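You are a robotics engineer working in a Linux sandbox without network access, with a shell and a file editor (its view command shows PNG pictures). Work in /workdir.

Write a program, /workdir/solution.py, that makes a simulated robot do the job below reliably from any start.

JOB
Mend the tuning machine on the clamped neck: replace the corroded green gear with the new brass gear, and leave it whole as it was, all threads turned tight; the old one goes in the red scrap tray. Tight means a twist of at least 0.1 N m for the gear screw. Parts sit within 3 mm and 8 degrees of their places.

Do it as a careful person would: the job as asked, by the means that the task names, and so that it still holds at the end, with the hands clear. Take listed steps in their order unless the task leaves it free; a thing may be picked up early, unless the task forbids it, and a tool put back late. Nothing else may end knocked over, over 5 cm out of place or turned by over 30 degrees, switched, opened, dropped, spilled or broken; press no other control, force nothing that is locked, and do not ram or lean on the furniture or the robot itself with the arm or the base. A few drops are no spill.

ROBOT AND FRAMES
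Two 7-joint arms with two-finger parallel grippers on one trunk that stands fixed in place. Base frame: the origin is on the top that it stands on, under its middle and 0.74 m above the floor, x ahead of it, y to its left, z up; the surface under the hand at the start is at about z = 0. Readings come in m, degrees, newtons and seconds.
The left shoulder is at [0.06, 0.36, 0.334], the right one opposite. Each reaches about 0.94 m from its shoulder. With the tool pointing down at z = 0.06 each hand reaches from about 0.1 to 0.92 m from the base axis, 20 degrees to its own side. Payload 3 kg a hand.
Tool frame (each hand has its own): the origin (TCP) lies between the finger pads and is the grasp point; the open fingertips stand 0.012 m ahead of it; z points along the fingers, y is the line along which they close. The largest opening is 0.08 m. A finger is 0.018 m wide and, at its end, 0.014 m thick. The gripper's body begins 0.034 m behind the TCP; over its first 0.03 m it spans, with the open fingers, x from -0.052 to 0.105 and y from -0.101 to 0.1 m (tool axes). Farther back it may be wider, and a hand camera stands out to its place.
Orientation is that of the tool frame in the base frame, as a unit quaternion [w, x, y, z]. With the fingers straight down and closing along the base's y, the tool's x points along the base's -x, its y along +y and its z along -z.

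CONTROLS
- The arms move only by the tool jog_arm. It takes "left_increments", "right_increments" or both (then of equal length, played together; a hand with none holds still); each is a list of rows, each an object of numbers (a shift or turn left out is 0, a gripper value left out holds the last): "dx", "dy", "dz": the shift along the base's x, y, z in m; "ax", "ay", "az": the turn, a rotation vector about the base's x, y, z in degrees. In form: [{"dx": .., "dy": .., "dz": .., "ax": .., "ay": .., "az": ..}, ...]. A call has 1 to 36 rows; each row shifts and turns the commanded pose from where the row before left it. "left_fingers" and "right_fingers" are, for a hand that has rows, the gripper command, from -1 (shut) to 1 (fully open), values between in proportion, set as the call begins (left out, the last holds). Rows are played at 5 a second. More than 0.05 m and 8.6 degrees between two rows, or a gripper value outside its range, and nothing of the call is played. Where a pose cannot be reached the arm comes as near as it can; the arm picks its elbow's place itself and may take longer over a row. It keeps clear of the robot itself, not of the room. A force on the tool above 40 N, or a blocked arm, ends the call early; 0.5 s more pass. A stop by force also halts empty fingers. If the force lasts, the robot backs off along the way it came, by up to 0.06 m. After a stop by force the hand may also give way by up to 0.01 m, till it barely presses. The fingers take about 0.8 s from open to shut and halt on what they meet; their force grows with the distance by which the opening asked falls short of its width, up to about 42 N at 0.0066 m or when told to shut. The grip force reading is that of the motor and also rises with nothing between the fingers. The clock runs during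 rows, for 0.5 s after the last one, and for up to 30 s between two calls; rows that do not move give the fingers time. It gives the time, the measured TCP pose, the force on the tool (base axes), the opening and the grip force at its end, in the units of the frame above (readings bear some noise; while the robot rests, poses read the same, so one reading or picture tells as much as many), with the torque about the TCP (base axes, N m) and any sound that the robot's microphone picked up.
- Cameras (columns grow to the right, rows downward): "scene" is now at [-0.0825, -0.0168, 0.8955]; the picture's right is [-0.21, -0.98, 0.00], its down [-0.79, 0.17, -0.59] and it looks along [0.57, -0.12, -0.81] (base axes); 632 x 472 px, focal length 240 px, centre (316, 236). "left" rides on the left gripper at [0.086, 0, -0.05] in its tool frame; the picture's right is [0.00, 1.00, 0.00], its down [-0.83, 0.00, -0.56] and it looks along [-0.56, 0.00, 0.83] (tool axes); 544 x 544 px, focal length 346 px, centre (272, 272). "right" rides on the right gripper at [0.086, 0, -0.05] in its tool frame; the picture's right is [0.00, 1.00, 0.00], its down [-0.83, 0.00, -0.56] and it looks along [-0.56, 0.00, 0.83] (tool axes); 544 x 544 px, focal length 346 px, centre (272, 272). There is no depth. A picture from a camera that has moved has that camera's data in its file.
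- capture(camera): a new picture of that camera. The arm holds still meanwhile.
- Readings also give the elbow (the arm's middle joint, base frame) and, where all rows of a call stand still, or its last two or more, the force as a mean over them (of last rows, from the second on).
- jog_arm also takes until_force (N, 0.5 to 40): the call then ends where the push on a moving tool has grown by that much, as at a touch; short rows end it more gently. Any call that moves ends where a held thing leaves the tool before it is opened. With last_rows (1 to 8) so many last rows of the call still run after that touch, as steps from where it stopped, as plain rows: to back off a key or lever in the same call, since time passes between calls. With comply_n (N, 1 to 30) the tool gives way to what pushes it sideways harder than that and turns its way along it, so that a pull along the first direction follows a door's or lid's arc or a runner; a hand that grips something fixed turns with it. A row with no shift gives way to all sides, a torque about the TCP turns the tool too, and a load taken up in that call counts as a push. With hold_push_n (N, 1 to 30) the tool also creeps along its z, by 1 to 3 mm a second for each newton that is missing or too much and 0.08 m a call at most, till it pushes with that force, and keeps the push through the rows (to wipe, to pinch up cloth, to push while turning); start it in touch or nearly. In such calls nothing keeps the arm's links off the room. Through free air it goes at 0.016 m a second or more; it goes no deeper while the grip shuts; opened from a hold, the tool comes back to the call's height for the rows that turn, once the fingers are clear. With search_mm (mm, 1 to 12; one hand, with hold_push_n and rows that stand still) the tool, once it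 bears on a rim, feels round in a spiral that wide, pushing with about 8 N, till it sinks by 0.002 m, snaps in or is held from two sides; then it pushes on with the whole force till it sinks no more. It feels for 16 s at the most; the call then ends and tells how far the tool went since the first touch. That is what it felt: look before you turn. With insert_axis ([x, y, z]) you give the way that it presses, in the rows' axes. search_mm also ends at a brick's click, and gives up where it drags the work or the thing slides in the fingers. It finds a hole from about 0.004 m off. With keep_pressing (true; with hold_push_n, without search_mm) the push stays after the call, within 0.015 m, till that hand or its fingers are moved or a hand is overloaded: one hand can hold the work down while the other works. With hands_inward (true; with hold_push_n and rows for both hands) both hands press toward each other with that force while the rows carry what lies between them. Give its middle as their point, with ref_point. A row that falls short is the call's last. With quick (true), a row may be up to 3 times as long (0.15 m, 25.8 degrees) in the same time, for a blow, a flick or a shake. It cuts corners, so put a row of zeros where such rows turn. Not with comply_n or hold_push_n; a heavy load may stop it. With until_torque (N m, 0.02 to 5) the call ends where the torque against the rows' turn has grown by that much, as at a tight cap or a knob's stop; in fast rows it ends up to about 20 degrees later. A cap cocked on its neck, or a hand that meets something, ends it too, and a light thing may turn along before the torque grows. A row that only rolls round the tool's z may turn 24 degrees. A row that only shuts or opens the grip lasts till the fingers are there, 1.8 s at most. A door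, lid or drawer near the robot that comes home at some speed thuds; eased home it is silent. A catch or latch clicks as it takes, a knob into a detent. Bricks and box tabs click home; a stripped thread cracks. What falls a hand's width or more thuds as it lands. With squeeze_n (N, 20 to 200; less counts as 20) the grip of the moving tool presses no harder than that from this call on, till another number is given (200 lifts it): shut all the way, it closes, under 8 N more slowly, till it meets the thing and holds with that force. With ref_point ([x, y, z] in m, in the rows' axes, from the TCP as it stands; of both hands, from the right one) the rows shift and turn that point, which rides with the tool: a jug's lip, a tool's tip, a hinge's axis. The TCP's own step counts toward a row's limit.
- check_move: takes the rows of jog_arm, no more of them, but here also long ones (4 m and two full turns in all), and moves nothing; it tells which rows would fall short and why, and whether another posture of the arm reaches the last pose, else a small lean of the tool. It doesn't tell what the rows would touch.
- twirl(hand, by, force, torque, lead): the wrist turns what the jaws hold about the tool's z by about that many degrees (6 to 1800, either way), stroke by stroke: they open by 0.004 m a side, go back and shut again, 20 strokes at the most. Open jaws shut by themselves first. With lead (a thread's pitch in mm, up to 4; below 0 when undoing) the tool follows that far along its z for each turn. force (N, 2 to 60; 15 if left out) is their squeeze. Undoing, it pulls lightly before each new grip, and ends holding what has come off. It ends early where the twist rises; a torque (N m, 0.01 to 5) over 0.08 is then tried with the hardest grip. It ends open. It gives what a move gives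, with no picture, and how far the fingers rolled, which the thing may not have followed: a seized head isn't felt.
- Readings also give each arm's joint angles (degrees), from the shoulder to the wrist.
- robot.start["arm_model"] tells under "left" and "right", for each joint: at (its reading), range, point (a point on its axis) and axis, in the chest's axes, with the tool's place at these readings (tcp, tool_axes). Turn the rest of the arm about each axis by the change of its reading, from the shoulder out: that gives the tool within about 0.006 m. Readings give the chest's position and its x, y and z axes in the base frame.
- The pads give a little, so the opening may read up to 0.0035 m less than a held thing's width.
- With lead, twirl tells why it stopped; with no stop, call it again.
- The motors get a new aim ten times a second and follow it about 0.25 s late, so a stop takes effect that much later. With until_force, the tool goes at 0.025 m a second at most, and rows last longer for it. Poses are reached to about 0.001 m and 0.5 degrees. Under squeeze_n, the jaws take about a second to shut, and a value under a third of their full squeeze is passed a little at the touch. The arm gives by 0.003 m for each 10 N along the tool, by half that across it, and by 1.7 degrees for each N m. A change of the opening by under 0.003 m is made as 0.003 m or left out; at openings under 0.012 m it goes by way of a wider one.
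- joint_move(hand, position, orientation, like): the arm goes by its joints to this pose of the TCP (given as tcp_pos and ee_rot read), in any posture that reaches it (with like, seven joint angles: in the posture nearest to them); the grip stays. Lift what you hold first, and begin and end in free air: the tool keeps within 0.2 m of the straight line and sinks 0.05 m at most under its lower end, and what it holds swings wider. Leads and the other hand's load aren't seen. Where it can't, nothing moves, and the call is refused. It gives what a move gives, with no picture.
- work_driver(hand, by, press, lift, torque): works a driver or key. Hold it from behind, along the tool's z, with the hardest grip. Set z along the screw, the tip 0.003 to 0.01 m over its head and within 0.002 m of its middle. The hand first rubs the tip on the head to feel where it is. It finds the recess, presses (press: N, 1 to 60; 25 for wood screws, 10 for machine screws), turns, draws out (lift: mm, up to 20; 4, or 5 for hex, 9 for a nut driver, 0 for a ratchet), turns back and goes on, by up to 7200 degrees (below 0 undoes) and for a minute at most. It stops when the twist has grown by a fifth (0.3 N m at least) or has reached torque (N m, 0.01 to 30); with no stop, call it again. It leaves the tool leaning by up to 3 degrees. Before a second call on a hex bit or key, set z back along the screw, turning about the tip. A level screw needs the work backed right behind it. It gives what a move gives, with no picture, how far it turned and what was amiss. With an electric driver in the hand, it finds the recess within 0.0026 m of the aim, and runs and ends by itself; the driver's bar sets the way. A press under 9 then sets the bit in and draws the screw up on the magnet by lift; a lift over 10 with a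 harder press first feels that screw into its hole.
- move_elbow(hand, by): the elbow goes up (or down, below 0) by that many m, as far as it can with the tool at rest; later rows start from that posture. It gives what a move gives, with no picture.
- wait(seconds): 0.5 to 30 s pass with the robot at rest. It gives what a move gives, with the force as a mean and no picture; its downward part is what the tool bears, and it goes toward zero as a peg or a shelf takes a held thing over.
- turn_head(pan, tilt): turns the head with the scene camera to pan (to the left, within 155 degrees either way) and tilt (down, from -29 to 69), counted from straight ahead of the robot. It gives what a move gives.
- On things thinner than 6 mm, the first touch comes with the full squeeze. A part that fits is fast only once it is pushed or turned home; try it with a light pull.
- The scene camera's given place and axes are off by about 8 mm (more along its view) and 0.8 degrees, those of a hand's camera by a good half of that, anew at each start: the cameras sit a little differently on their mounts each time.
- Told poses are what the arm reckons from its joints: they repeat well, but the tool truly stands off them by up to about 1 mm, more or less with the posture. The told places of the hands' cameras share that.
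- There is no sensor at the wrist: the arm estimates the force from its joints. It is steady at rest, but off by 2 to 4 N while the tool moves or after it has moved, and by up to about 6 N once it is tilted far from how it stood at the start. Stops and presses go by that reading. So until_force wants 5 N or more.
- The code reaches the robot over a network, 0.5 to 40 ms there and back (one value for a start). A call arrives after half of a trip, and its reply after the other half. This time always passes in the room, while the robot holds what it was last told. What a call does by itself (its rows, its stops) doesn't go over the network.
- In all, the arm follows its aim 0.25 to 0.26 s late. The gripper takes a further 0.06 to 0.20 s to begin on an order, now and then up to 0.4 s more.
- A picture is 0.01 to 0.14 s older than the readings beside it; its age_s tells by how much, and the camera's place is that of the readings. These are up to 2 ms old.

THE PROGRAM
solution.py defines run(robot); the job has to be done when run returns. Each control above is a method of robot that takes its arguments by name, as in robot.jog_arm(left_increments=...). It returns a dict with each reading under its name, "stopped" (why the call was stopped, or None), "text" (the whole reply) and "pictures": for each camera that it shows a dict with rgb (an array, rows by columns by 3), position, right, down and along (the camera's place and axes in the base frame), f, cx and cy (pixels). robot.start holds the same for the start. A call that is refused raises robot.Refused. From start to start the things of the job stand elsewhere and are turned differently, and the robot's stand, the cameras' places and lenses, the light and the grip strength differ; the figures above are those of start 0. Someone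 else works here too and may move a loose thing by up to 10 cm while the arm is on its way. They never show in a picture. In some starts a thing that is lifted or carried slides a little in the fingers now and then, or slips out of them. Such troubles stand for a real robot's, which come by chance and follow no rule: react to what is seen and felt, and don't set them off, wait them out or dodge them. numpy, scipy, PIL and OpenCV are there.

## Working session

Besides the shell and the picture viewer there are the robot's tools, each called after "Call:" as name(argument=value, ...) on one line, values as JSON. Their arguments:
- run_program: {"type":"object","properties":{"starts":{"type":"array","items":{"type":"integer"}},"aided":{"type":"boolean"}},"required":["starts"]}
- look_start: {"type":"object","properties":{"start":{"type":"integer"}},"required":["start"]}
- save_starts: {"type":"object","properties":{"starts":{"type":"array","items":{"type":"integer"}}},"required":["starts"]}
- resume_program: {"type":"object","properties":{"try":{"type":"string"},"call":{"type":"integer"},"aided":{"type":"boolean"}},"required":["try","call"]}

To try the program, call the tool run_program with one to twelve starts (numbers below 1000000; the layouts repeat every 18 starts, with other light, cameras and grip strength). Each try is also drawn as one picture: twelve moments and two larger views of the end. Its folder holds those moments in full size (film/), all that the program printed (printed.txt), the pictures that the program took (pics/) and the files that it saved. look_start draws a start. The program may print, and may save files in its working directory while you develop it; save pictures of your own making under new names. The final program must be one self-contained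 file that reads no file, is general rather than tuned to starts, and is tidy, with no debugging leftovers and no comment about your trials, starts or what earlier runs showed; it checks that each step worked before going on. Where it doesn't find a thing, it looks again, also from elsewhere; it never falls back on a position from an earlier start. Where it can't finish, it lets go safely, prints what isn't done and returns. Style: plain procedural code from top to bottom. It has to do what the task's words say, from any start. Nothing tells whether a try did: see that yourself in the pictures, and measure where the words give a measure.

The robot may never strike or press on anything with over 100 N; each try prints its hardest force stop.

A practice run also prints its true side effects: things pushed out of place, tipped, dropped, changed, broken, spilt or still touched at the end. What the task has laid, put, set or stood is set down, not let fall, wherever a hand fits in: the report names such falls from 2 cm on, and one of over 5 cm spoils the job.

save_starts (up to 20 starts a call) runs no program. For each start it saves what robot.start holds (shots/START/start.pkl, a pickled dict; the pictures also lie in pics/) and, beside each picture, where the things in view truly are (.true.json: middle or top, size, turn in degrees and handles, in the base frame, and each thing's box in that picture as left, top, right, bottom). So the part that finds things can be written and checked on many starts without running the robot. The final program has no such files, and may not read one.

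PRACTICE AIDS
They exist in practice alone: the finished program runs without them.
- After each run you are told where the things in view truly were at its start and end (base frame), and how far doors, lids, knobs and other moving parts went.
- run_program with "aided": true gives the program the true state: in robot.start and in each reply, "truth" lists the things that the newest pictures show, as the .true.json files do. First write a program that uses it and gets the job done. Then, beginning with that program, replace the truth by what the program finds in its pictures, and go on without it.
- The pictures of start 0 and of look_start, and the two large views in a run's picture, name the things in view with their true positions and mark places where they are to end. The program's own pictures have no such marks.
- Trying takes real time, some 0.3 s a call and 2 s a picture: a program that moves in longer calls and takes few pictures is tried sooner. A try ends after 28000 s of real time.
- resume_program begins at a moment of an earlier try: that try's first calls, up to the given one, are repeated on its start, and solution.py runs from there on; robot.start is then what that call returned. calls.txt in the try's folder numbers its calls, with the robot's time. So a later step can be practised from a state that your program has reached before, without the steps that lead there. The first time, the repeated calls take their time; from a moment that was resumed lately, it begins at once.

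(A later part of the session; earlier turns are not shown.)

```bash
cd /workdir; cat src/a_head.py src/b_move.py src/i_screw.py src/z_run.py
```

```text
"""Replace the corroded green gear of a tuning machine with the new brass one.

The right hand does the work and its camera does the looking. Lengths are in
metres and angles in degrees. Places are in the room's frame, which is the base
frame as the calibrated camera sees it. A part's pose is a pair (place, axes);
the hand's is a place, a yaw and a tilt about the line along which it closes.
The machine's frame has its origin on the table under the green gear's post,
with y along the neck toward the head's end.
"""
from contextlib import suppress
from itertools import islice, product

import cv2
import numpy as np
from scipy.optimize import least_squares
from scipy.spatial.transform import Rotation

UP = np.array([0.0, 0.0, 1.0])
NONE = np.zeros(3)

# The hand, in its tool frame. A box is (x from, to, y from, to, z from, to).
FINGERTIP, FINGER_HALF_WIDTH, WIDE_OPEN = 0.012, 0.009, 0.08
CAMERA_PLACE = np.array([0.086, 0.0, -0.05])
CAMERA_LEAN = 34.25  # with the tool tilted by this much the camera looks straight down
YAW_RANGE = (-55, 195)  # well inside the wrist's limits
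HAND_BOXES = [(-0.027, 0.027, -0.105, 0.105, -0.05, -0.032), (-0.034, 0.034, -0.105, 0.105, -0.115, -0.045),
              (-0.054, -0.028, -0.018, 0.018, -0.086, -0.043), (0.03, 0.112, -0.02, 0.02, -0.092, -0.043),
              (-0.047, 0.047, -0.047, 0.047, -0.25, -0.11)]
ELBOW_TUCK = 20  # the third joint's angle with which the elbow keeps off the wall
SHOULDER, FOREARM_RADIUS = np.array([0.06, -0.36, 0.334]), 0.055

SAFE_HEIGHT = 0.35  # the hand clears everything on the table from here up
SURVEY_HEIGHT = 0.46  # the camera's, with the hand above the safe height
TRAVEL_MARGIN = 0.014  # leaves room for a part in the jaws
TILTS = (0, -12, 15, 30, 45)  # those tried where the hand is cramped
TOUCH = 6  # newtons
SCREW_OPENING, DRIVER_OPENING = 0.016, 0.046
HEAD_GRIP = 0.0028  # how far the fingertips reach down the side of the screw's head
TWIST, TWIST_READINGS = 0.2, 12  # N m, as a mean of so many noisy readings; about twice what is asked
GEAR_LEAD = 3  # the gear is left turned this far against the way in which the screw will drag it
RAKE_RUN = 0.115  # the driver comes from this far back when it has to fish for a gear
SLOW_STROKES = 8  # without the driver, each of these draws the seated screw a little tighter
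ATTEMPTS = 8
LEAST_SCORE = {"old gear": 0.3, "new gear": 0.3, "washer": 0.5, "driver": 0.4}  # a worse fit is not the part
STILL_THERE = 0.3  # the least score of a part that is seen again where it was

# The parts' sizes.
GEAR_RADIUS, GEAR_ROOT, GEAR_HOLE, GEAR_THICK, GEAR_TEETH = 0.014, 0.012, 0.0106, 0.008, 20
WASHER_RADIUS, WASHER_THICK = 0.009, 0.004
HEAD_RADIUS, HEAD_THICK = 0.0055, 0.004
THREAD_LENGTH, THREAD_STROKES = 0.004, 7  # from the thread's mouth to the seat
TRAY_FLOOR, TRAY_RIM = 0.004, 0.022
HANDLE_RADIUS, DRIVER_LENGTH, SHAFT_LENGTH = 0.0125, 0.155, 0.068  # the radius is to the flats of the six-sided handle
DRIVER_GRIP, DRIVER_CARRY = 0.129, 0.243  # from the tip up to where it is held, and the hand's height with it
HOLE_RADIUS, HOLE_BOTTOM, BLOCK_TOP = 0.0035, 0.004, 0.046  # the block in which the driver stands
SIZES = {"old gear": (GEAR_RADIUS, GEAR_THICK), "new gear": (GEAR_RADIUS, GEAR_THICK),
         "washer": (WASHER_RADIUS, WASHER_THICK), "driver": (HANDLE_RADIUS, DRIVER_LENGTH)}

# The headstock, in the machine's frame: its four posts, and the small screws that hold their plates.
MACHINE_UNDERSIDE, PLATE_TOP = 0.04, 0.062
GEAR_TOP = PLATE_TOP + GEAR_THICK
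WASHER_TOP = GEAR_TOP + WASHER_THICK
HEAD_TOP = WASHER_TOP + HEAD_THICK
POSTS = np.array([[x, y, 0.0] for x in (0, 0.046) for y in (0, 0.070)])
PLATE_SCREWS = np.array([post + [x, y, 0.0629] for post in POSTS for x in (-0.015, 0.015) for y in (-0.0261, 0.0187)])
MACHINE_BOXES = [(-0.022, 0.068, -0.052, 0.113, MACHINE_UNDERSIDE, PLATE_TOP),  # the headstock
                 (0, 0.046, -0.16, -0.05, 0.02, 0.066), (-0.018, 0.062, -0.142, -0.098, 0, 0.076),  # neck and clamp
                 *[(-0.016, 0.062, y - 0.022, y - 0.0135, PLATE_TOP, 0.071) for y in (0, 0.070)],  # the worms
                 *[(-0.04, 0.086, y - 0.02, y - 0.016, 0.064, 0.069) for y in (0, 0.070)]]  # their shafts
KEYS = np.array([[x, y - 0.018, 0.067] for x in (-0.055, 0.101) for y in (0, 0.070)])
KEY_RADIUS, KEY_THICK = 0.0155, 0.006

# Where parts are sought: x and y in the machine's frame, the camera's distance and the hand's tilt.
SEARCH_VIEWS = ((-0.15, 0, 0.25, CAMERA_LEAN), (-0.04, 0.02, 0.17, -10), (-0.01, 0.02, 0.25, CAMERA_LEAN),
                (-0.2, 0.1, 0.25, CAMERA_LEAN), (-0.2, -0.08, 0.25, CAMERA_LEAN), (-0.03, -0.07, 0.17, -10),
                (-0.03, 0.12, 0.17, 0), (-0.32, 0.03, 0.25, CAMERA_LEAN))
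DRIVER_VIEWS = ((-0.28, -0.05), (-0.28, 0.15), (-0.1, 0.05))

HAND = {}  # the right hand's latest readings
ROOM = {}  # what has been measured of the room and of the camera


class Unfinished(Exception):
    """The job cannot be carried on."""


def unit(v):
    return np.asarray(v, float) / np.linalg.norm(v)


def turned(axis, degrees):
    return Rotation.from_euler(axis, degrees, degrees=True).as_matrix()


def wrapped(angle, period):
    return (angle + period / 2) % period - period / 2


def at_height(place, z):
    return np.array([place[0], place[1], z])


def flat_distance(a, b):
    return np.linalg.norm((np.asarray(a) - b)[..., :2], axis=-1)


def heading(axes):
    return np.degrees(np.arctan2(axes[1, 0], axes[0, 0]))


def lean(axes):
    """The angle between a part's own axis and the upright."""
    return np.degrees(np.arccos(np.clip(axes[2, 2], -1, 1)))


def machine_to_room(points):
    return ROOM["origin"] + np.asarray(points) @ turned("z", ROOM["heading"]).T


def room_to_machine(points):
    return (np.asarray(points) - ROOM["origin"]) @ turned("z", ROOM["heading"])


# ---------------------------------------------------------------------------------- moving the hand

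def hand_axes(yaw, tilt):
    return turned("yz", [tilt, yaw]) @ np.diag([-1.0, 1.0, -1.0])


def note(reply):
    """Keep a reply's readings; True if its call ran to the end."""
    axes = Rotation.from_quat(np.roll(reply["right_ee_rot"], -1)).as_matrix()
    middle = np.mean(YAW_RANGE)
    yaw = middle + wrapped(np.degrees(np.arctan2(-axes[0, 1], axes[1, 1])) - middle, 360)
    back = -turned("z", -yaw) @ axes[:, 2]
    HAND.update(place=np.array(reply["right_tcp_pos"]) + ROOM["offset"], axes=axes, yaw=yaw,
                tilt=np.degrees(np.arctan2(back[0], back[2])), gap=reply["right_finger_gap"],
                twist=reply["right_wrist_torque"][2], stopped=reply.get("stopped"),
                posture={"position": list(reply["right_tcp_pos"]), "orientation": list(reply["right_ee_rot"]),
                         "like": list(reply["right_joint angles"])})
    return not HAND["stopped"]


def row(shift=NONE, turn=NONE):
    return dict(zip(("dx", "dy", "dz", "ax", "ay", "az"), map(float, np.r_[shift, turn])))


def jog(robot, rows, **options):
    return all(note(robot.jog_arm(right_increments=rows[k:k + 36], **options)) for k in range(0, len(rows), 36))


def grip(robot, gap):
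    """Drive the jaws to this opening; a stop by force halts them, so they are told again."""
    return any(jog(robot, [row()] * 2, right_fingers=float(np.clip(gap / 0.04 - 1, -1, 1))) for _ in range(3))


def poses_between(start, goal, step):
    """Hand poses on the straight way from one to another, the first left out."""
    count = max(1, np.linalg.norm(goal[0] - start[0]) / step, np.hypot(goal[1] - start[1], goal[2] - start[2]) / 7.5)
    return [tuple(a + (b - a) * part for a, b in zip(start, goal))
            for part in np.linspace(0, 1, int(np.ceil(count)) + 1)[1:]]


def hand_pose():
    return HAND["place"], HAND["yaw"], HAND["tilt"]


def rows_through(poses):
    rows, place, axes = [], HAND["place"], HAND["axes"]
    for goal, yaw, tilt in poses:
        rows.append(row(goal - place, Rotation.from_matrix(hand_axes(yaw, tilt) @ axes.T).as_rotvec(degrees=True)))
        place, axes = goal, hand_axes(yaw, tilt)
    return rows


def move(robot, pose, step=0.025, **options):
    """Go straight to a pose; True if the hand got there."""
    return (jog(robot, rows_through(poses_between(hand_pose(), pose, step)), **options)
            and np.linalg.norm(HAND["place"] - pose[0]) < 0.008)


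def rows_along(shift, step):
    count = max(1, int(np.ceil(np.linalg.norm(shift) / step)))
    return [row(np.asarray(shift) / count)] * count


def slide(robot, shift, step=0.025, **options):
    """Shift the hand without turning it; True if nothing stopped it."""
    return jog(robot, rows_along(shift, step), **options)


def ease(robot, shift, slow=0.004):
    """Shift the hand, the last stretch slowly, till it touches something; True if it touched nothing."""
    last = unit(shift) * min(slow, np.linalg.norm(shift))
    return jog(robot, rows_along(shift - last, 0.003) + rows_along(last, 0.0007), until_force=TOUCH)


def in_reach(robot, pose):
    poses = poses_between(hand_pose(), pose, 0.05)
    reply = robot.check_move(right_increments=rows_through(poses[::-1][::1 + len(poses) // 30][::-1]))
    return not any("fall short" in key for key in reply)


def take_posture(robot, posture):
    """Go by the joints, through free air; unlike a straight way, this cannot swing the elbow out."""
    with suppress(robot.Refused):
        note(robot.joint_move(hand="right", **posture))


def park_left_hand(robot):
    """Up, and out to its own side."""
    place = np.array(robot.start["left_tcp_pos"])
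    for goal in (at_height(place, max(place[2], SAFE_HEIGHT)), np.array([0.45, 0.38, SAFE_HEIGHT])):
        count = 1 + int(np.linalg.norm(goal - place) / 0.04)
        note(robot.jog_arm(left_increments=[row((goal - place) / count)] * count))
        place = goal


# -------------------------------------------------------------------------------- turning the screw

def come_over_screw(robot, gap):
    grip(robot, gap)
    if not travel(robot, (ROOM["origin"] + (HEAD_TOP + FINGERTIP + 0.022) * UP, np.mean(YAW_RANGE), 0)):
        raise Unfinished("the way to the screw is blocked")
    slide(robot, -0.012 * UP)
    centre_over(robot, post_seen, NONE)


def feel_head(robot):
    """The height of the screw's head, by a touch with the shut jaws."""
    come_over_screw(robot, 0)
    if slide(robot, -0.014 * UP, 0.0006, until_force=5):
        raise Unfinished("there is no screw on the post")
    note(robot.wait(seconds=0.5))
    height = HAND["place"][2] - FINGERTIP
    slide(robot, 0.01 * UP)
    return height


def roll(robot, yaw, pace=23):
    """Turn the hand about its own axis to this yaw, by at most pace degrees a row."""
    count = 1 + int(abs(yaw - HAND["yaw"]) / pace)
    return jog(robot, [row(turn=(HAND["yaw"] - yaw) / count * HAND["axes"][:, 2])] * count)


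def stroke(robot, tighten, follow, pace):
    """Turn the screw by its head through the wrist's whole range; False if the jaws do not find the head."""
    start, end = YAW_RANGE[::-1] if tighten else YAW_RANGE
    roll(robot, start)
    grip(robot, 0)
    held = 2 * HEAD_RADIUS - 0.004 < HAND["gap"] < 2 * HEAD_RADIUS + 0.001
    turned_through = held and slide(robot, follow * UP) and roll(robot, end, pace)
    grip(robot, SCREW_OPENING)
    return turned_through


def turn_screw(robot, raised, strokes, tighten, pace=23):
    """Turn a screw that stands raised this far above its seat; True if all the strokes were made.

    The fingertips go up or down with the head and stay off the washer, whose edge they could catch.
    """
    come_over_screw(robot, SCREW_OPENING)
    heights = np.maximum(raised + np.arange(strokes + 1) * THREAD_LENGTH / THREAD_STROKES * (-1 if tighten else 1), 0)
    if not ease(robot, (HEAD_TOP + heights[0] - HEAD_GRIP + FINGERTIP - HAND["place"][2]) * UP):
        slide(robot, 0.0015 * UP)
    centre_over(robot, post_seen, NONE)
    made = all(stroke(robot, tighten, follow, pace) for follow in np.diff(heights))
    roll(robot, np.mean(YAW_RANGE))
    slide(robot, 0.025 * UP)
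    return made


# ---------------------------------------------------------------------------------- the job's steps

def on_post(name, pose, views, seat):
    post = np.mean([post_seen(view) for view in views], 0)
    return (flat_distance(pose[0], post) < 0.0015 and lean(pose[1]) < 6
            and abs(pose[0][2] - SIZES[name][1] / 2 - seat) < 0.002)


def look_things_over(robot):
    """Nothing is taken apart before the tray and the new gear have been seen."""
    keep_part("old gear", (ROOM["origin"] + (GEAR_TOP - GEAR_THICK / 2) * UP, np.eye(3)))
    keep_part("washer", (ROOM["origin"] + (WASHER_TOP - WASHER_THICK / 2) * UP, np.eye(3)))
    ROOM["table view"] = find_tray(robot)
    locate(robot, "new gear")


def undo_screw(robot):
    """A touch on the head, whose height is known, first corrects the hand's height."""
    ROOM["droop"] = np.clip(feel_head(robot) - HEAD_TOP, -0.003, 0.003)
    ROOM["offset"] = ROOM["offset"] - ROOM["droop"] * UP
    raised, strokes = 0, THREAD_STROKES
    for _ in range(ATTEMPTS):
        made = turn_screw(robot, raised, strokes, False)
        raised = feel_head(robot) - HEAD_TOP
        if made and raised > 0.75 * THREAD_LENGTH:
            return
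        strokes = 1 + max(1, round((1 - raised / THREAD_LENGTH) * THREAD_STROKES))
    raise Unfinished("the screw does not come up")


def take_off_screw(robot):
    """The washer is lifted with the loose screw hanging in it, and the two are stood on the table."""
    for _ in range(ATTEMPTS):
        pose, _ = locate(robot, "washer")
        if pose[0][2] < 0.03:
            return
        plan = plan_grasp(robot, "washer", pose)
        if not pick_up(robot, "washer", pose, plan):
            continue
        if HAND["stopped"]:  # the thread still holds the screw
            move(robot, plan[0], 0.002, until_force=TOUCH)
            let_go(robot, "washer", plan[2], 0.03 * UP)
            turn_screw(robot, 0.75 * THREAD_LENGTH, 2, False)
        else:
            lay_aside(robot, "washer")
    raise Unfinished("the screw and its washer do not come off")


def scrap_old_gear(robot):
    placed = False
    for _ in range(ATTEMPTS):
        find_tray(robot)
        pose, _ = locate(robot, "old gear")
        if placed and depth_in_tray(pose[0]) > 0.01 and pose[0][2] < TRAY_FLOOR + GEAR_THICK:
            return
        plan = plan_grasp(robot, "old gear", pose)
        placed = pick_up(robot, "old gear", pose, plan) and lay_in_tray(robot, "old gear")
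    raise Unfinished("the old gear does not get into the tray")


def fit_new_gear(robot):
    for _ in range(ATTEMPTS):
        pose, views = locate(robot, "new gear")
        if on_post("new gear", pose, views, PLATE_TOP):
            return
        plan = plan_grasp(robot, "new gear", pose, square=True) if lean(pose[1]) < 10 else None
        if not pick_up(robot, "new gear", pose, plan or plan_grasp(robot, "new gear", pose)):
            continue
        if plan:
            put_on_post(robot, "new gear", PLATE_TOP)
        else:
            lay_aside(robot, "new gear")
    raise Unfinished("the new gear does not go on its post")


def put_back_screw(robot):
    for _ in range(ATTEMPTS):
        pose, views = locate(robot, "washer")
        if on_post("washer", pose, views, GEAR_TOP):
            return
        plan = plan_grasp(robot, "washer", pose)
        if not pick_up(robot, "washer", pose, plan):
            continue
        if plan[0][2] == 0:
            put_on_post(robot, "washer", GEAR_TOP)
        else:
            lay_aside(robot, "washer")
    raise Unfinished("the screw and its washer do not go back")


def run_screw_home(robot):
    raised, strokes = THREAD_LENGTH, THREAD_STROKES
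    for _ in range(ATTEMPTS):
        turn_screw(robot, raised, strokes, True)
        raised = feel_head(robot) - HEAD_TOP
        if raised < -0.5 * THREAD_LENGTH:
            raise Unfinished("the screw has fallen out of its washer")
        if raised < 0.2 * THREAD_LENGTH:
            break
        strokes = 1 + max(1, round(raised / THREAD_LENGTH * THREAD_STROKES))
    else:
        raise Unfinished("the screw does not go home")
    if flat_distance(locate(robot, "washer")[0][0], ROOM["origin"]) > WASHER_RADIUS / 2:
        raise Unfinished("the washer has come out from under the screw")


def tighten_screw(robot):
    """With the driver, through which the twist can be felt; failing that, as far as the fingers can."""
    tight = False
    for _ in range(ATTEMPTS):
        driver = find_driver(robot)
        if tight and driver:
            return
        pose = driver and plan_driver(robot, driver)
        if not pose:
            break
        if take_driver(robot, pose):
            tight = drive_screw(robot) >= TWIST
            put_back_driver(robot)
    if tight:
        raise Unfinished("the screw is tight, but the driver does not stand in its block")
    turn_screw(robot, 0, SLOW_STROKES, True, pace=5)
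    raise Unfinished("the driver cannot be used, and the twist that the fingers gave the screw is too small to be felt")


def withdraw(robot):
    """Put down whatever is still held, and lift the open hand clear."""
    with suppress(Unfinished):
        if HAND["part"] == "driver":
            put_back_driver(robot)
        elif HAND["part"] and holding(HAND["part"]):
            lay_aside(robot, HAND["part"])
    if HAND["part"] and holding(HAND["part"]):  # no free place: it is left on whatever lies under it
        slide(robot, -HAND["place"][2] * UP, 0.002, until_force=TOUCH)
    grip(robot, HAND["gap"] + 0.006)
    rise(robot)


def run(robot):
    ROOM.update(mount=np.zeros(7), white=np.ones(3), offset=NONE, droop=0.0, obstacles={}, places={})
    HAND["part"] = None
    note(robot.start)
    steps = [("find the machine", survey), ("find the tray and the new gear", look_things_over),
             ("undo the screw", undo_screw), ("take off the screw and washer", take_off_screw),
             ("put the old gear in the tray", scrap_old_gear), ("fit the new gear", fit_new_gear),
             ("put back the washer and screw", put_back_screw), ("run the screw home", run_screw_home),
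             ("tighten the screw and put the driver back", tighten_screw)]
    for number, (_, step) in enumerate(steps):
        try:
            step(robot)
        except (Unfinished, robot.Refused) as trouble:
            print(f"Stopped, since {trouble}. Not done: " + ", ".join(words for words, _ in steps[number:]) + ".")
            break
    else:
        print("The new gear is on, its screw is tight and the old gear lies in the tray.")
    withdraw(robot)
```

```bash
cd /workdir; cat src/c_cam.py src/d_fit.py src/e_find.py
```

```text
# --------------------------------------------------------------------------------------- the camera

def make_view(picture):
    axes = Rotation.from_matrix(np.array([picture["right"], picture["down"], picture["along"]], float).T).as_matrix()
    return {"rgb": (picture["rgb"] * ROOM["white"]).astype(np.float32), "place": np.array(picture["position"], float),
            "axes": axes, "f": float(picture["f"]), "middle": np.array([picture["cx"], picture["cy"]], float) - 0.5,
            "tool": axes @ turned("xz", [-CAMERA_LEAN, 90]).T, "gap": HAND["gap"],
            "reading": HAND["place"] - ROOM["offset"]}


def take_view(robot):
    note(robot.wait(seconds=0.5))
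    return make_view(robot.capture(camera="right")["pictures"]["right"])


def camera(view, mount=None):
    """Place and axes of a view, corrected by the mount: the camera's shift and turn on the hand, and the arm's sag."""
    mount = ROOM["mount"] if mount is None else mount
    return (view["place"] + view["axes"] @ mount[:3] + mount[6] * UP,
            view["axes"] @ Rotation.from_rotvec(mount[3:6]).as_matrix())


def tool_place(view):
    """Where the hand was in this view; steadier than its reading."""
    return view["place"] + (ROOM["mount"][6] - ROOM["droop"]) * UP - view["tool"] @ CAMERA_PLACE


def project(view, points, mount=None):
    place, axes = camera(view, mount)
    local = (np.asarray(points) - place) @ axes
    return view["f"] * local[..., :2] / np.maximum(local[..., 2:], 1e-3) + view["middle"]


def rays(view, pixels):
    place, axes = camera(view)
    flat = (np.asarray(pixels, float) - view["middle"]) / view["f"]
    return place, np.concatenate([flat, np.ones_like(flat[..., :1])], -1) @ axes.T


def on_level(view, pixels, z):
    """Where the pixels' rays meet the level z."""
    place, way = rays(view, pixels)
    return place + way * (z - place[2]) / np.minimum(way[..., 2:], -1e-6)


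def crossing(views, pixels):
    """The point nearest to one ray of each view, and by how many pixels it misses them."""
    left, right = np.zeros((3, 3)), np.zeros(3)
    for view, pixel in zip(views, pixels):
        place, way = rays(view, pixel)
        across = np.eye(3) - np.outer(unit(way), unit(way))
        left, right = left + across, right + across @ place
    point = np.linalg.lstsq(left, right, rcond=None)[0]
    return point, max(np.linalg.norm(project(view, point) - pixel) for view, pixel in zip(views, pixels))


def level_grid(centre, reach, cell):
    steps = np.arange(-round(reach / cell), round(reach / cell) + 1) * cell
    x, y = np.meshgrid(steps, steps, indexing="ij")
    return np.dstack([x, y, np.zeros_like(x)]) + centre


def sample(image, pixels):
    """The image's values at a 2-D array of pixel positions; 0 outside it."""
    pixels = np.asarray(pixels, np.float32)
    return cv2.remap(np.asarray(image, np.float32), pixels[..., 0], pixels[..., 1], cv2.INTER_LINEAR)


def blurred(image, sigma):
    return cv2.GaussianBlur(image, (0, 0), sigma)


def disc(diameter):
    return cv2.getStructuringElement(cv2.MORPH_ELLIPSE, (diameter, diameter))


def corners(box):
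    return np.array([[x, y, z] for x in box[0:2] for y in box[2:4] for z in box[4:6]])


def disc_points(middle, radius, thick):
    rings = np.vstack([circle(radius, 24), circle(radius / 2, 8)])
    return np.array([middle + [x, y, z] for x, y in rings for z in (-thick / 2, thick / 2)])


def machine_bodies():
    return [corners(box) for box in MACHINE_BOXES] + [disc_points(key, KEY_RADIUS, KEY_THICK) for key in KEYS]


def finger_boxes(gap):
    boxes = []
    for half, thick, back, front in ((FINGER_HALF_WIDTH, 0.014, -0.006, FINGERTIP), (0.011, 0.027, -0.036, -0.006)):
        for side in (-1, 1):
            boxes.append((-half, half, *sorted((side * gap / 2, side * (gap / 2 + thick))), back, front))
    return boxes


def uncovered(view, bodies):
    """0 where the picture shows one of these convex bodies, each given by its points, and 1 elsewhere."""
    mask = np.ones(view["rgb"].shape[:2], np.uint8)
    for points in bodies:
        outline = np.clip(project(view, points), -1e4, 1e4)
        cv2.fillConvexPoly(mask, cv2.convexHull(np.round(outline).astype(np.int32)), 0)
    return cv2.erode(mask, disc(5), borderValue=0).astype(np.float32)


def unhidden(view, z=np.inf):
    """1 where the picture shows the level z, 0 where the fingers or the machine hide it."""
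    low = z < MACHINE_UNDERSIDE
    if ("shown", low) not in view:
        bodies = [tool_place(view) + corners(box) @ view["tool"].T for box in finger_boxes(view["gap"])]
        view["shown", low] = uncovered(view, bodies + [machine_to_room(body) for body in machine_bodies() if low])
    return view["shown", low]


def colour(view, name):
    """A mask of the picture's green, red or yellow places."""
    red, green, blue = np.moveaxis(blurred(view["rgb"], 0.8), 2, 0)

    def over(a, b):
        return (a - b) / (a + b + 20)

    if name == "green":
        return (over(green, red) > 0.065) & (over(green, blue) > 0.005)
    if name == "red":
        return (over(red, green) > 0.16) & (over(green, blue) < 0.3 * over(red, green))
    return (over(green, blue) > 0.12) & (over(red, green) > -0.03) & (over(red, green) < 0.7 * over(green, blue))


def blobs(mask, join, least):
    """The pixels of each patch of a mask, largest first; patches up to join pixels apart count as one."""
    mask = mask.astype(np.uint8)
    count, labels = cv2.connectedComponents(cv2.dilate(mask, disc(join)))
    sizes = np.bincount(labels[mask > 0], minlength=count)
    return [np.argwhere((labels == k) & (mask > 0))[:, ::-1].astype(np.float32)
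            for k in np.argsort(-sizes) if sizes[k] >= least]


def outline_middle(pixels):
    moments = cv2.moments(cv2.convexHull(pixels))
    return np.array([moments["m10"], moments["m01"]]) / moments["m00"] if moments["m00"] else pixels.mean(0)


# -------------------------------------------------------------------- fitting parts to the pictures
# A shape is an array with a row for each point on the part's edges: its place, its direction,
# the normals of the two faces that meet there, and 1 where the edge shows only as a silhouette.

def ring_edges(outline, z, up):
    """The edges of a flat face with this outline (anticlockwise round the material), facing up (1) or down (-1)."""
    ahead = np.roll(outline, -1, 0)
    along = (ahead - outline) / np.linalg.norm(ahead - outline, axis=1)[:, None]
    zero = np.zeros(len(outline))
    return np.column_stack([(outline + ahead) / 2, zero + z, along, zero, along[:, 1], -along[:, 0], zero,
                            zero, zero, zero + up, zero])


def circle(radius, count):
    angles = np.arange(count) * 2 * np.pi / count
    return radius / np.cos(np.pi / count) * np.column_stack([np.cos(angles), np.sin(angles)])


def side_edges(radius, levels, count=24):
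    """The lines along a cylinder's side, of which two at a time show as its silhouette."""
    faces = np.column_stack([circle(np.cos(np.pi / count), count), np.zeros(count)])
    return np.array([[*(radius * unit(a + b) + z * UP), *UP, *a, *b, 1]
                     for a, b in zip(faces, np.roll(faces, -1, 0)) for z in levels])


def cylinder_edges(radius, bottom, top, count):
    return np.vstack([ring_edges(circle(radius, count), top, 1), ring_edges(circle(radius, count * 2 // 3), bottom, -1),
                      side_edges(radius, np.linspace(bottom, top, 4)[1:3])])


def gear_shape(with_teeth):
    """About the gear's middle, with the square hole along x and y."""
    tooth = ((-0.38, GEAR_ROOT), (-0.11, GEAR_RADIUS), (0.11, GEAR_RADIUS), (0.38, GEAR_ROOT))
    polar = np.array([((k + part) * 2 * np.pi / GEAR_TEETH, r) for k in range(GEAR_TEETH) for part, r in tooth])
    rim = polar[:, 1:] * np.column_stack([np.cos(polar[:, 0]), np.sin(polar[:, 0])])
    side = np.column_stack([np.linspace(-0.5, 0.5, 11)[:-1], np.full(10, 0.5)]) * GEAR_HOLE
    square = np.vstack([side @ turned("z", -90 * k)[:2, :2].T for k in range(4)])
    return np.vstack([ring_edges(rim if with_teeth else circle((GEAR_ROOT + GEAR_RADIUS) / 2, 48), GEAR_THICK / 2, 1),
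                      ring_edges(square, GEAR_THICK / 2, 1)])


def handle_shape():
    """About the place where the driver is held, with one of the handle's flats facing x."""
    six = circle(HANDLE_RADIUS - 0.0002, 6) @ turned("z", 30)[:2, :2].T
    outline = np.vstack([np.linspace(a, b, 6)[:-1] for a, b in zip(six, np.roll(six, -1, 0))])
    return np.vstack([ring_edges(circle(0.0101, 30), DRIVER_LENGTH - DRIVER_GRIP, 1), ring_edges(outline, 0.016, 1),
                      side_edges(0.0142, np.linspace(-0.029, 0.016, 12), 6),
                      side_edges(0.011, np.linspace(-0.056, -0.045, 4))])


GEAR, BLURRED_GEAR = gear_shape(True), gear_shape(False)
WASHER = cylinder_edges(WASHER_RADIUS - 0.0002, -0.0015, 0.0012, 48)  # about its middle; its edges are bevelled
COLLAR = ring_edges(circle(0.0123, 36), -0.0575, -1)
HANDLE, HOLE = np.vstack([handle_shape(), COLLAR]), ring_edges(circle(HOLE_RADIUS, 24)[::-1], 0, 1)
BLADE = np.vstack([COLLAR, ring_edges(circle(0.003, 24), 0.0075 - DRIVER_GRIP, -1),
                   side_edges(0.003, np.linspace(0.0085, 0.025, 7) - DRIVER_GRIP)])


def edge_image(view, blur):
    """For each pixel the colour gradients' products xx, xy and yy."""
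    if ("edges", blur) not in view:
        levels = blurred(np.log(view["rgb"] + 20), blur)
        x, y = (cv2.Sobel(levels, cv2.CV_32F, *order, scale=blur / 6.4) for order in ((1, 0), (0, 1)))
        view["edges", blur] = np.dstack([(x * x).mean(2), (x * y).mean(2), (y * y).mean(2)])
    return view["edges", blur]


def edge_scores(shape, views, places, axes, blur=0):
    """For each of many poses, how well the shape's visible edges lie on edges of the pictures (0 to about 1)."""
    def carried(columns):
        return shape[:, columns:columns + 3] @ np.swapaxes(axes, -1, -2)

    points = places[:, None] + carried(0)
    along, one, other = carried(3), carried(6), carried(9)
    total, count = 0, 0
    for view in views:
        sight = camera(view)[0] - points
        first, second = (sight * one).sum(-1) > 0, (sight * other).sum(-1) > 0
        visible = np.where(shape[:, 12] > 0, first != second, first | second)
        pixels, distance = project(view, points), np.linalg.norm(sight[0, 0])
        way = project(view, points + 1e-4 * along) - pixels
        x, y = np.moveaxis(way / (np.linalg.norm(way, axis=-1, keepdims=True) + 1e-9), -1, 0)
        image = edge_image(view, max(0.8, round(2 * blur * view["f"] / distance) / 2))
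        xx, xy, yy = np.moveaxis(sample(image, pixels), -1, 0)
        lengthwise = np.maximum(xx * x * x + 2 * xy * x * y + yy * y * y, 0)
        contrast = np.sqrt(np.maximum(xx + yy - lengthwise, 0)) - np.sqrt(lengthwise)
        shown = sample(unhidden(view, places[0, 2]), pixels)
        if np.ptp(shape[:, 2]) < WASHER_THICK:  # seen edge-on, a flat part would fit any straight line
            shown *= np.clip((sight[:, :1] @ axes[:, :, 2:])[:, 0] / distance / 0.25 - 1, 0, 1)
        total = total + (visible * shown * contrast / (np.abs(contrast) + 0.04)).sum(1)
        count = count + (visible * (0.3 + 0.7 * shown)).sum(1)
    return total / (count + 1e-9)


def fit_shape(shape, views, pose, shift, turn, blur=0):
    """The best pose within these shifts along and turns about the pose's own axes, and its score."""
    def poses(moves):
        moves = moves * np.r_[shift, np.radians(turn)]
        return pose[0] + moves[:, :3] @ pose[1].T, pose[1] @ Rotation.from_rotvec(moves[:, 3:]).as_matrix()

    random = np.random.default_rng(0)
    moves = np.vstack([np.zeros(6), random.uniform(-1, 1, (700, 6))])
    for kept in (40, 30, 24, 20, 16, 12, 12, 10, 8, 8, 1):  # the best are kept and bred with each other
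        scores = edge_scores(shape, views, *poses(moves), blur)
        best = moves[np.argsort(-scores)[:kept]]
        a, b, c = best[random.integers(kept, size=(3, 130))]
        moves = np.vstack([best, np.clip(a + 0.6 * (b - c) + random.normal(0, 0.02, a.shape), -1, 1)])
    places, axes = poses(best)
    return (places[0], axes[0]), scores.max()


def fit_part(name, views, pose, shift, turn):
    """Like fit_shape, first in blurred pictures and then in sharp ones."""
    rough, sharp = (WASHER, WASHER) if name == "washer" else (BLURRED_GEAR, GEAR)
    pose, _ = fit_shape(rough, views, pose, shift, turn, blur=0.001)
    return fit_shape(sharp, views, pose, np.minimum(shift, 0.002), np.minimum(turn, 7))


# -------------------------------------------------------------------------- measuring the headstock

def green_rings(view):
    """The pixel at the middle of each green patch that has the size of a gear on its post."""
    found = []
    for pixels in blobs(colour(view, "green"), 7, 25):
        flat = on_level(view, pixels, GEAR_TOP)[:, :2].astype(np.float32)
        width, length = sorted(cv2.minAreaRect(flat * 1000)[1])
        if 12 < width and 18 < length < 45:
            found.append(outline_middle(pixels))
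    return found


def plate_screws_seen(view, reach, swing=0, scales=(1,)):
    """Numbers and pixels of the plate screws, sought as a pattern of dark dots within reach of where it is expected."""
    cell = 0.00025
    grid = level_grid(machine_to_room(PLATE_SCREWS.mean(0)), 0.08 + 0.0022 * swing, cell)
    pixels = project(view, grid)
    levels = blurred(np.log(sample(view["rgb"].mean(2), pixels) + 15), 1.0)
    dark = cv2.morphologyEx(levels, cv2.MORPH_BLACKHAT, disc(17))
    dots = (blurred(dark, 2.5) - blurred(dark, 7)) * sample(unhidden(view), pixels)
    votes, n, best = np.clip(cv2.dilate(dots, disc(3)), 0, 0.08), round(reach / cell), (-1, None)
    for yaw, scale in product(range(-swing, swing + 1), scales):
        pattern = machine_to_room(scale * PLATE_SCREWS @ turned("z", yaw).T)
        cells = np.round((pattern - grid[0, 0])[:, :2] / cell).astype(int)
        total = blurred(sum(votes[i - n:i + n + 1, j - n:j + n + 1] for i, j in cells), 1.5)
        if total.max() > best[0]:
            best = total.max(), cells + np.unravel_index(total.argmax(), total.shape) - n
    numbers, found = [], []
    for number, (i, j) in enumerate(best[1]):
        near = dots[i - 5:i + 6, j - 5:j + 6]
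        a, b = np.unravel_index(near.argmax(), near.shape)
        if near[a, b] > 0.03 and 0 < a < 10 and 0 < b < 10:
            fine = [(after - before) / (2 * (2 * peak - before - after) + 1e-9)
                    for before, peak, after in (near[a - 1:a + 2, b], near[a, b - 1:b + 2])]
            numbers.append(number)
            found.append(project(view, grid[i + a - 5, j + b - 5] + np.r_[fine, 0] * cell))
    return numbers, np.reshape(found, (-1, 2))


def calibrate(views):
    """Fit the machine's frame and the camera's mount to close views; True if they agree."""
    ring_middle = (GEAR_TOP - GEAR_THICK / 4) * UP
    rings = []
    for view in views:
        expected = project(view, ROOM["origin"] + ring_middle)
        near = [pixel for pixel in green_rings(view) if np.linalg.norm(pixel - expected) < 100]
        rings += [(view, near[0])] if near else []
    if len(rings) < 4:
        return False

    def ring_misses(x):
        mount = np.r_[x[:3], NONE, 0]
        misses = [project(view, np.r_[x[3:], 0] + ring_middle, mount) - pixel for view, pixel in rings]
        return np.concatenate(misses + [x[:3] / 0.004])

    rough = least_squares(ring_misses, np.r_[NONE, ROOM["origin"][:2]], loss="soft_l1", f_scale=2, x_scale=1e-3).x
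    ROOM.update(mount=np.r_[rough[:3], NONE, 0], origin=np.r_[rough[3:], 0], heading=0.0)

    def screw_misses(x, seen):
        screws = np.r_[x[7:9], 0] + PLATE_SCREWS @ turned("z", np.degrees(x[9])).T
        return np.concatenate([(project(view, screws[numbers], x[:7]) - pixels).ravel()
                               for view, (numbers, pixels) in zip(views, seen)] + [x[3:6] / 0.02])

    for reach, swing, stretch in ((0.006, 20, 12), (0.003, 1, 2), (0.0015, 0, 0)):
        scales = 1 + 0.0125 * np.arange(-stretch, stretch + 1)
        seen = [plate_screws_seen(view, reach, swing, scales) for view in views]
        start = np.r_[ROOM["mount"], ROOM["origin"][:2], np.radians(ROOM["heading"])]
        start = least_squares(screw_misses, start, args=(seen,), loss="soft_l1", x_scale=1e-3).x
        fit = least_squares(screw_misses, start, args=(seen,), loss="cauchy", f_scale=0.7, x_scale=1e-3)
        ROOM.update(mount=fit.x[:7], origin=np.r_[fit.x[7:9], 0], heading=np.degrees(fit.x[9]))
    ROOM["offset"] = np.mean([tool_place(view) - view["reading"] for view in views], 0)
    agreeing = np.linalg.norm(fit.fun[:-3].reshape(-1, 2), axis=1) < 1.5
    return agreeing.sum() >= 6 * len(views) and agreeing.mean() > 0.65


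def post_seen(view):
    """The post's place on the table as this very view shows it, which cancels the arm's error in this posture."""
    numbers, pixels = plate_screws_seen(view, 0.0015)
    if len(numbers) < 4:
        return ROOM["origin"]
    screws = machine_to_room(PLATE_SCREWS[numbers])
    return ROOM["origin"] + least_squares(lambda x: np.r_[(project(view, screws + x) - pixels).ravel(), x / 0.001],
                                          NONE, loss="cauchy", f_scale=0.7, x_scale=1e-3).x
```

```bash
cd /workdir; cat src/f_room.py src/g_parts.py
```

```text
# -------------------------------------------------------------------------- keeping clear of things
# An obstacle is an array of small balls, a row for each: its middle and its radius.

def as_balls(points, radius):
    return np.column_stack([points, np.full(len(points), radius)])


def all_obstacles():
    return np.vstack([np.zeros((0, 4)), *ROOM["obstacles"].values()])


def box_points(box):
    """Points on a box's faces."""
    steps = [np.linspace(low, high, 2 + int((high - low) / 0.005)) for low, high in zip(box[::2], box[1::2])]
    points = np.stack(np.meshgrid(*steps), -1).reshape(-1, 3)
    return points[(np.isclose(points, box[::2]) | np.isclose(points, box[1::2])).any(1)]


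def machine_points():
    points = [box_points(box) for box in MACHINE_BOXES] + [disc_points(key, KEY_RADIUS, KEY_THICK) for key in KEYS]
    for post in POSTS[1:]:
        for radius, thick, top in ((GEAR_RADIUS, GEAR_THICK, GEAR_TOP), (WASHER_RADIUS, WASHER_THICK, WASHER_TOP),
                                   (HEAD_RADIUS, HEAD_THICK, HEAD_TOP)):
            points.append(disc_points(post + (top - thick / 2) * UP, radius, thick))
    return machine_to_room(np.vstack(points + [disc_points((PLATE_TOP + GEAR_THICK / 2) * UP, 0.005, GEAR_THICK)]))


def stereo_points(views):
    """Points on whatever shows a pattern in the first view, by trying each height against the other views."""
    details = []
    for view in views:
        levels = np.log(view["rgb"].mean(2) + 20)
        details.append(np.dstack([blurred(levels, 1.2) - blurred(levels, 4), unhidden(view)]))
    pixels = np.dstack(np.meshgrid(*[np.arange(0, count, 2) for count in views[0]["rgb"].shape[1::-1]]))
    own, shown = np.moveaxis(sample(details[0], pixels), -1, 0)
    top = camera(views[0])[0][2]
    heights = top - 1 / np.linspace(1 / (top + 0.01), 1 / (top - 0.3), 90)
    scores = np.ones((len(heights), *own.shape), np.float32)
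    for k, z in enumerate(heights):
        for view, detail in zip(views[1:], details[1:]):
            other, also_shown = np.moveaxis(sample(detail, project(view, on_level(views[0], pixels, z))), -1, 0)
            alike = 2 * blurred(own * other, 3) / (blurred(own * own + other * other, 3) + 1e-4)
            scores[k] = np.minimum(scores[k], alike * shown * also_shown)
    best, level = scores.max(0), scores.argmax(0)
    rival = (scores * (np.abs(np.arange(len(heights))[:, None, None] - level) > 4)).max(0)
    sure = (best > 0.75) & (rival < best - 0.15) & (np.abs(own) > 0.02)
    return on_level(views[0], pixels[sure], heights[level[sure], None])


def map_obstacles(view_sets):
    """The machine from its known shape, and all other tall things from the pictures."""
    points = np.vstack([stereo_points(views) for views in view_sets])
    x, y, z = room_to_machine(points).T
    points = points[(z > 0.035) & ~((x > -0.1) & (y > -0.16) & (z < 0.1))]
    cells, counts = np.unique(np.round(points / 0.008), axis=0, return_counts=True)
    ROOM["obstacles"].update(machine=as_balls(machine_points(), 0.001),
                             tall=as_balls(cells[counts >= 3] * 0.008, 0.007))


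def forearm_points(place, axes):
    """Points inside the wrist and the forearm, which leave the hand's axis toward the elbow."""
    top = place - 0.21 * axes[:, 2]
    elbow = SHOULDER + 0.3 * UP + 0.3 * (top - SHOULDER) * [1, 1, 0]
    side = unit(np.cross(axes[:, 2], elbow - top))
    wrist = top + 0.088 * np.cross(side, axes[:, 2])
    return np.array([wrist + along * unit(elbow - wrist) + aside * side for along in (0, 0.07, 0.14)
                     for aside in (-0.06, 0, 0.06)])


def clearance(pose, gap, floor=0.0):
    """The least room round the hand in this pose, up to 0.02. The fingers alone may come near the level floor."""
    place, axes, enough = pose[0], hand_axes(*pose[1:]), 0.02
    balls, arm = all_obstacles(), forearm_points(place, axes)
    boxes = np.array(HAND_BOXES + finger_boxes(gap))
    low, high = boxes[:, None, ::2], boxes[:, None, 1::2]
    local = (balls[:, :3] - place) @ axes
    near = (balls[:, 2] > floor) & ((local > low.min(0) - 2 * enough) & (local < high.max(0) + 2 * enough)).all(1)
    to_hand = np.linalg.norm(np.maximum(np.maximum(low - local[near], local[near] - high), 0), axis=-1) - balls[near, 3]
    tall = balls[balls[:, 2] > arm[:, 2].min() - FOREARM_RADIUS - 2 * enough]
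    to_arm = np.linalg.norm(arm[:, None] - tall[:, :3], axis=-1) - FOREARM_RADIUS - tall[:, 3]
    body = boxes[:len(HAND_BOXES)].reshape(-1, 3, 2)
    to_floor = place[2] + (body * axes[2, :, None]).min(2).sum(1).min() - floor - 0.002
    return min(to_hand.min(initial=enough), to_arm.min(initial=enough), to_floor)


def travel(robot, goal):
    """Go to a pose in free air: up, across at the lowest level that is clear, and down."""
    def lifted(pose):
        return (at_height(pose[0], max(level, pose[0][2])), *pose[1:])

    start = hand_pose()
    for level in np.arange(min(start[0][2], goal[0][2]), SAFE_HEIGHT + 0.01, 0.01).tolist() or [SAFE_HEIGHT]:
        if all(clearance(pose, HAND["gap"]) > TRAVEL_MARGIN
               for pose in [lifted(start)] + poses_between(lifted(start), lifted(goal), 0.012)):
            break
    return ((level <= start[0][2] or move(robot, lifted(start))) and move(robot, lifted(goal))
            and (level <= goal[0][2] or move(robot, goal, 0.005, until_force=10)))


def rise(robot):
    move(robot, (at_height(HAND["place"], max(HAND["place"][2], SAFE_HEIGHT)), HAND["yaw"], HAND["tilt"]))


def tuck_elbow(robot):
    """Unwind the shoulder, in steps that keep the hand from dipping, if its first and third joints have wound up.

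    Wound up, they swing the elbow out to the wall as soon as the hand comes near to the shoulder.
    """
    for _ in range(ATTEMPTS):
        if abs(HAND["posture"]["like"][2] - ELBOW_TUCK) > ELBOW_TUCK:
            rise(robot)
            first, second, third, *rest = HAND["posture"]["like"]
            turn = float(np.clip(ELBOW_TUCK - third, -35, 35))
            take_posture(robot, HAND["posture"] | {"like": [first - turn, second, third + turn, *rest]})


def look(robot, target, distance, yaw=0, tilt=CAMERA_LEAN):
    """A view of the target from this distance, or from farther back where the hand needs the room."""
    axes = hand_axes(yaw, tilt)
    for distance in np.arange(distance, distance + 0.3, 0.01):
        pose = (target - axes @ (CAMERA_PLACE + distance * turned("y", -CAMERA_LEAN)[:, 2]), yaw, tilt)
        if clearance(pose, HAND["gap"]) > TRAVEL_MARGIN:
            break
    travel(robot, pose)
    return take_view(robot)


def way_in(pose, gap, floor):
    """A place from which the hand can come straight to this pose, itself open to above; None if there is none."""
    back = -hand_axes(*pose[1:])[:, 2]
    sideways = turned("z", pose[1])[:, 0] * np.copysign(1, pose[2] or -1)
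    for way in (0.035 * UP, 0.045 * back, 0.045 * sideways + 0.012 * UP):
        path = [way * part for part in np.linspace(0, 1, 8)] + [way + z * UP for z in np.arange(0.01, 0.15, 0.01)]
        if all(clearance((pose[0] + shift, *pose[1:]), gap, floor) >= 0 for shift in path):
            return pose[0] + way
    return None


# ------------------------------------------------------------------------- surveying the work place

def find_green_gears(robot):
    """Yield each place where something like the green gear is seen from high over the table."""
    for x, y in ((0.5, -0.14), (0.5, 0.08), (0.5, -0.36), (0.68, -0.14), (0.32, -0.14)):
        view = look(robot, np.array([x, y, 0]), SURVEY_HEIGHT)
        grey = np.median(view["rgb"][60:360, 150:400].reshape(-1, 3), 0)
        ROOM["white"] = ROOM["white"] * grey.mean() / grey
        view["rgb"] *= grey.mean() / grey
        for pixel in sorted(green_rings(view), key=lambda pixel: np.linalg.norm(pixel - view["middle"])):
            yield on_level(view, pixel, GEAR_TOP)


def stereo_views(robot, middle):
    return [look(robot, ROOM["origin"] + middle + shift, SURVEY_HEIGHT)
            for shift in (NONE, [0, -0.04, 0], [-0.04, 0, 0])]


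def stands_on_post(views):
    """Whether these views agree on a green ring at the height of a gear on its post."""
    nearest = []
    for view in views:
        expected = project(view, ROOM["origin"] + GEAR_TOP * UP)
        nearest += sorted(green_rings(view), key=lambda pixel: np.linalg.norm(pixel - expected))[:1]
    if len(nearest) < len(views):
        return False
    place, miss = crossing(views, nearest)
    return miss < 4 and abs(place[2] - GEAR_TOP) < 0.04 and flat_distance(place, ROOM["origin"]) < 0.03


def survey(robot):
    """Find the machine, map what stands round it and calibrate the camera on it."""
    park_left_hand(robot)
    grip(robot, WIDE_OPEN)
    rise(robot)
    for place in find_green_gears(robot):
        ROOM.update(origin=at_height(place, 0), heading=0.0, mount=np.zeros(7))
        near = stereo_views(robot, [-0.06, -0.11, 0])
        if not stands_on_post(near):
            continue
        far = stereo_views(robot, [-0.26, -0.14, 0])
        map_obstacles([near, far])
        top = ROOM["origin"] + GEAR_TOP * UP
        views = [look(robot, top, distance, yaw, tilt) for distance, yaw, tilt in
                 ((0.15, 0, CAMERA_LEAN), (0.16, -30, 0), (0.2, 20, 0), (0.16, 60, 0), (0.15, 90, CAMERA_LEAN),
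                  (0.16, 110, 0), (0.2, 150, 0), (0.16, 185, 0))]
        if calibrate(views):
            map_obstacles([near, far])
            return
        rise(robot)
    raise Unfinished("no green gear was found on a headstock")


# -------------------------------------------------------------------------------- finding the parts

def round_spots(view, radius, z):
    """The places on a level where the picture best shows a circle of this radius, with their scores."""
    cell = 0.0007
    grid = level_grid(on_level(view, view["middle"], z), 0.2, cell)
    pixels = project(view, grid)
    levels = blurred(np.log(sample(view["rgb"], pixels) + 20), 1.4)
    x, y = (cv2.Sobel(levels, cv2.CV_32F, *order, scale=1 / 8) for order in ((0, 1), (1, 0)))
    weight = cv2.erode(sample(unhidden(view, z), pixels), disc(7)) / ((x * x + y * y).mean(2) + 0.02 ** 2)
    offsets = level_grid(NONE, radius + 2 * cell, cell)
    ring = np.exp(-((np.linalg.norm(offsets, axis=2) - radius) / cell) ** 2)
    doubled = 2 * np.arctan2(offsets[..., 1], offsets[..., 0])
    scores = (cv2.filter2D((x * x - y * y).mean(2) * weight, -1, ring * np.cos(doubled))
              + cv2.filter2D((2 * x * y).mean(2) * weight, -1, ring * np.sin(doubled))) / ring.sum()
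    peaks = (scores == cv2.dilate(scores, disc(15))) & (scores > 0.2)
    return list(zip(scores[peaks], grid[peaks]))


def greenness(views, place):
    """The green share of the upper face of a gear at this place."""
    face = place + np.column_stack([circle(0.0105, 24), np.full(24, GEAR_THICK / 2)])
    return max(sample(colour(view, "green"), project(view, face[None])).mean() for view in views)


def part_of_machine(place):
    """Whether a round thing at this place is a key, or belongs to one of the other posts."""
    local = room_to_machine(place)
    return place[2] > MACHINE_UNDERSIDE and (flat_distance(POSTS[1:], local).min() < 0.005
                                             or flat_distance(KEYS, local).min() < 0.012)


def floor_under(place):
    return PLATE_TOP if place[2] > PLATE_TOP - 0.005 else TRAY_FLOOR if depth_in_tray(place) > 0 else 0


def resting_pose(name, views, place):
    """The pose of a part that lies near this place, level or leaning, and its score."""
    radius, thick = SIZES[name]
    spin = 0 if name == "washer" else 45
    pose, score = fit_part(name, views, (place, np.eye(3)), (0.002, 0.002, 0.009), (0, 0, spin))
    leaning, leaning_score = fit_part(name, views, pose, (0.002, 0.002, 0.005), (35, 35, spin / 2))
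    lowest = leaning[0][2] - thick / 2 * leaning[1][2, 2] - radius * np.sin(np.radians(lean(leaning[1])))
    if leaning_score > score + 0.06 and lean(leaning[1]) > 8 and -0.002 < lowest - floor_under(leaning[0]) < 0.012:
        return leaning, leaning_score
    bottom = pose[0][2] - thick / 2
    level = GEAR_TOP if abs(bottom - GEAR_TOP) < 0.003 else floor_under(pose[0])
    if level == PLATE_TOP and bottom > level + 0.003:  # on some other part of the machine
        return pose, score
    return fit_part(name, views, (at_height(pose[0], level + thick / 2), pose[1]), (0.002, 0.002, 0), (0, 0, spin / 10))


def likely_places(name, views):
    """Places on the table or the headstock where the views show a round thing of the part's size, the best first."""
    radius, thick = SIZES[name]
    ring = ring_edges(circle(radius - 0.0007, 40), thick / 2, 1)
    found = []
    for view in views:
        for level in (0.002 + thick, PLATE_TOP + 0.004 + thick):
            for _, spot in sorted(round_spots(view, radius - 0.0007, level), key=lambda spot: -spot[0])[:12]:
                tops = on_level(view, project(view, spot), level + np.linspace(-0.008, 0.016, 25)[:, None])
                middles = tops - thick / 2 * UP
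                scores = edge_scores(ring, views, middles, np.tile(np.eye(3), (len(tops), 1, 1)), blur=0.001)
                found.append((-scores.max(), *middles[scores.argmax()]))
    return np.reshape(sorted(found), (-1, 4))[:, 1:]


def part_in_views(name, views, hints, least):
    """The part's pose, or None if nothing in these views fits it with the least score. Hints are tried first."""
    tried, best = [], (None, least)
    for place in [*hints, *likely_places(name, views)]:
        if (part_of_machine(place) or any(np.linalg.norm(place - other) < 0.005 for other in tried)
                or name != "washer" and (greenness(views, place) > 0.3) != (name == "old gear")):
            continue
        tried.append(place)
        pose, score = resting_pose(name, views, place)
        if score > best[1] and not part_of_machine(pose[0]):
            best = pose, score
        if len(tried) == 7 or best[1] > LEAST_SCORE[name] + 0.1:
            break
    return best[0]


def keep_part(name, pose):
    radius, thick = SIZES[name]
    ROOM["places"][name] = pose[0]
    ROOM["obstacles"][name] = as_balls(np.vstack([disc_points(pose[0], radius, thick), pose[0] + 0.011 * UP]), 0.001)


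def glimpses(robot, name):
    """Yield places where the part may be: where it was last, then what wider views suggest."""
    if name in ROOM["places"]:
        yield ROOM["places"][name]
    for x, y, distance, tilt in SEARCH_VIEWS:
        target = machine_to_room([x, y, 0])
        sides = sorted((-0.03, 0.03), key=lambda side: abs(target[1] + side - HAND["place"][1]))
        views = [look(robot, target + [0, side, 0], distance, 0, tilt) for side in sides]
        pose = part_in_views(name, views, [], 0.85 * LEAST_SCORE[name])
        if pose is not None:
            yield pose[0]


def locate(robot, name):
    """The part's pose, and the close views that show it."""
    grip(robot, WIDE_OPEN)
    for place in glimpses(robot, name):
        for _ in range(3):
            views = [look(robot, place + [0, side, 0], 0.16, 0, tilt)
                     for side, tilt in ((0.03, CAMERA_LEAN), (-0.03, CAMERA_LEAN), (0, 0))]
            pose = part_in_views(name, views, [place], LEAST_SCORE[name])
            if pose is None:
                break
            if flat_distance(pose[0], place) < 0.025:
                keep_part(name, pose)
                return pose, views
            place = pose[0]
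    raise Unfinished(f"the {name} is nowhere to be seen")


def tray_in_view(view):
    """Keep the tray's middle, axes and half sizes if this view shows it whole enough."""
    for pixels in blobs(colour(view, "red"), 9, 500)[:3]:
        middle, size, angle = cv2.minAreaRect(on_level(view, pixels, TRAY_RIM - 0.002)[:, :2].astype(np.float32) * 1000)
        if 70 < min(size) < 92 and 90 < max(size) < 114:
            middle, axes, (x, y) = np.r_[middle, 0] / 1000, turned("z", angle), np.array(size) / 2000 - 0.002
            walls = box_points((-x, x, -y, y, 0, TRAY_RIM - 0.002))
            walls = walls[np.isclose(np.abs(walls[:, :2]), (x, y)).any(1)]
            ROOM["tray"] = middle, axes, np.array([x, y])
            ROOM["obstacles"]["tray"] = as_balls(middle + walls @ axes.T, 0.004)
            return True
    return False


def find_tray(robot):
    """Look down on the work place; the view also tells where the table is."""
    grip(robot, WIDE_OPEN)
    for x, y in ((-0.15, 0), (-0.08, 0.05), (-0.25, 0.05), (-0.15, -0.1), (-0.15, 0.15)):
        view = look(robot, machine_to_room([x, y, 0]), 0.32)
        if tray_in_view(view):
            return view
    raise Unfinished("the red tray is nowhere to be seen")


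def depth_in_tray(place):
    """How far inside the tray's walls a place lies; below 0 outside."""
    middle, axes, half = ROOM["tray"]
    return (half - np.abs((place - middle) @ axes)[..., :2]).min(-1)


def free_spots(view):
    """Places on the open table where the upright hand has room, the nearest to the post first."""
    spots = level_grid(machine_to_room([-0.17, 0, 0]), 0.16, 0.02).reshape(-1, 3)
    around = spots[:, None] + np.column_stack([circle(0.06, 12), np.zeros(12)])
    grey = blurred(view["rgb"].mean(2), 2)
    spots = spots[sample(grey, project(view, around)).min(1) > 0.4 * np.median(grey[60:360, 150:400])]
    balls = all_obstacles()[:, :3]
    costs = []
    for spot in spots[depth_in_tray(spots) < 0]:
        room = flat_distance(balls, spot).min()
        if room > 0.025 and clearance((spot + FINGERTIP * UP, ROOM["heading"], 0), 0.04) > 0.008:
            costs.append((flat_distance(spot, ROOM["origin"]) + 3 * max(0.06 - room, 0), *spot))
    return np.reshape(sorted(costs), (-1, 4))[:, 1:]
```

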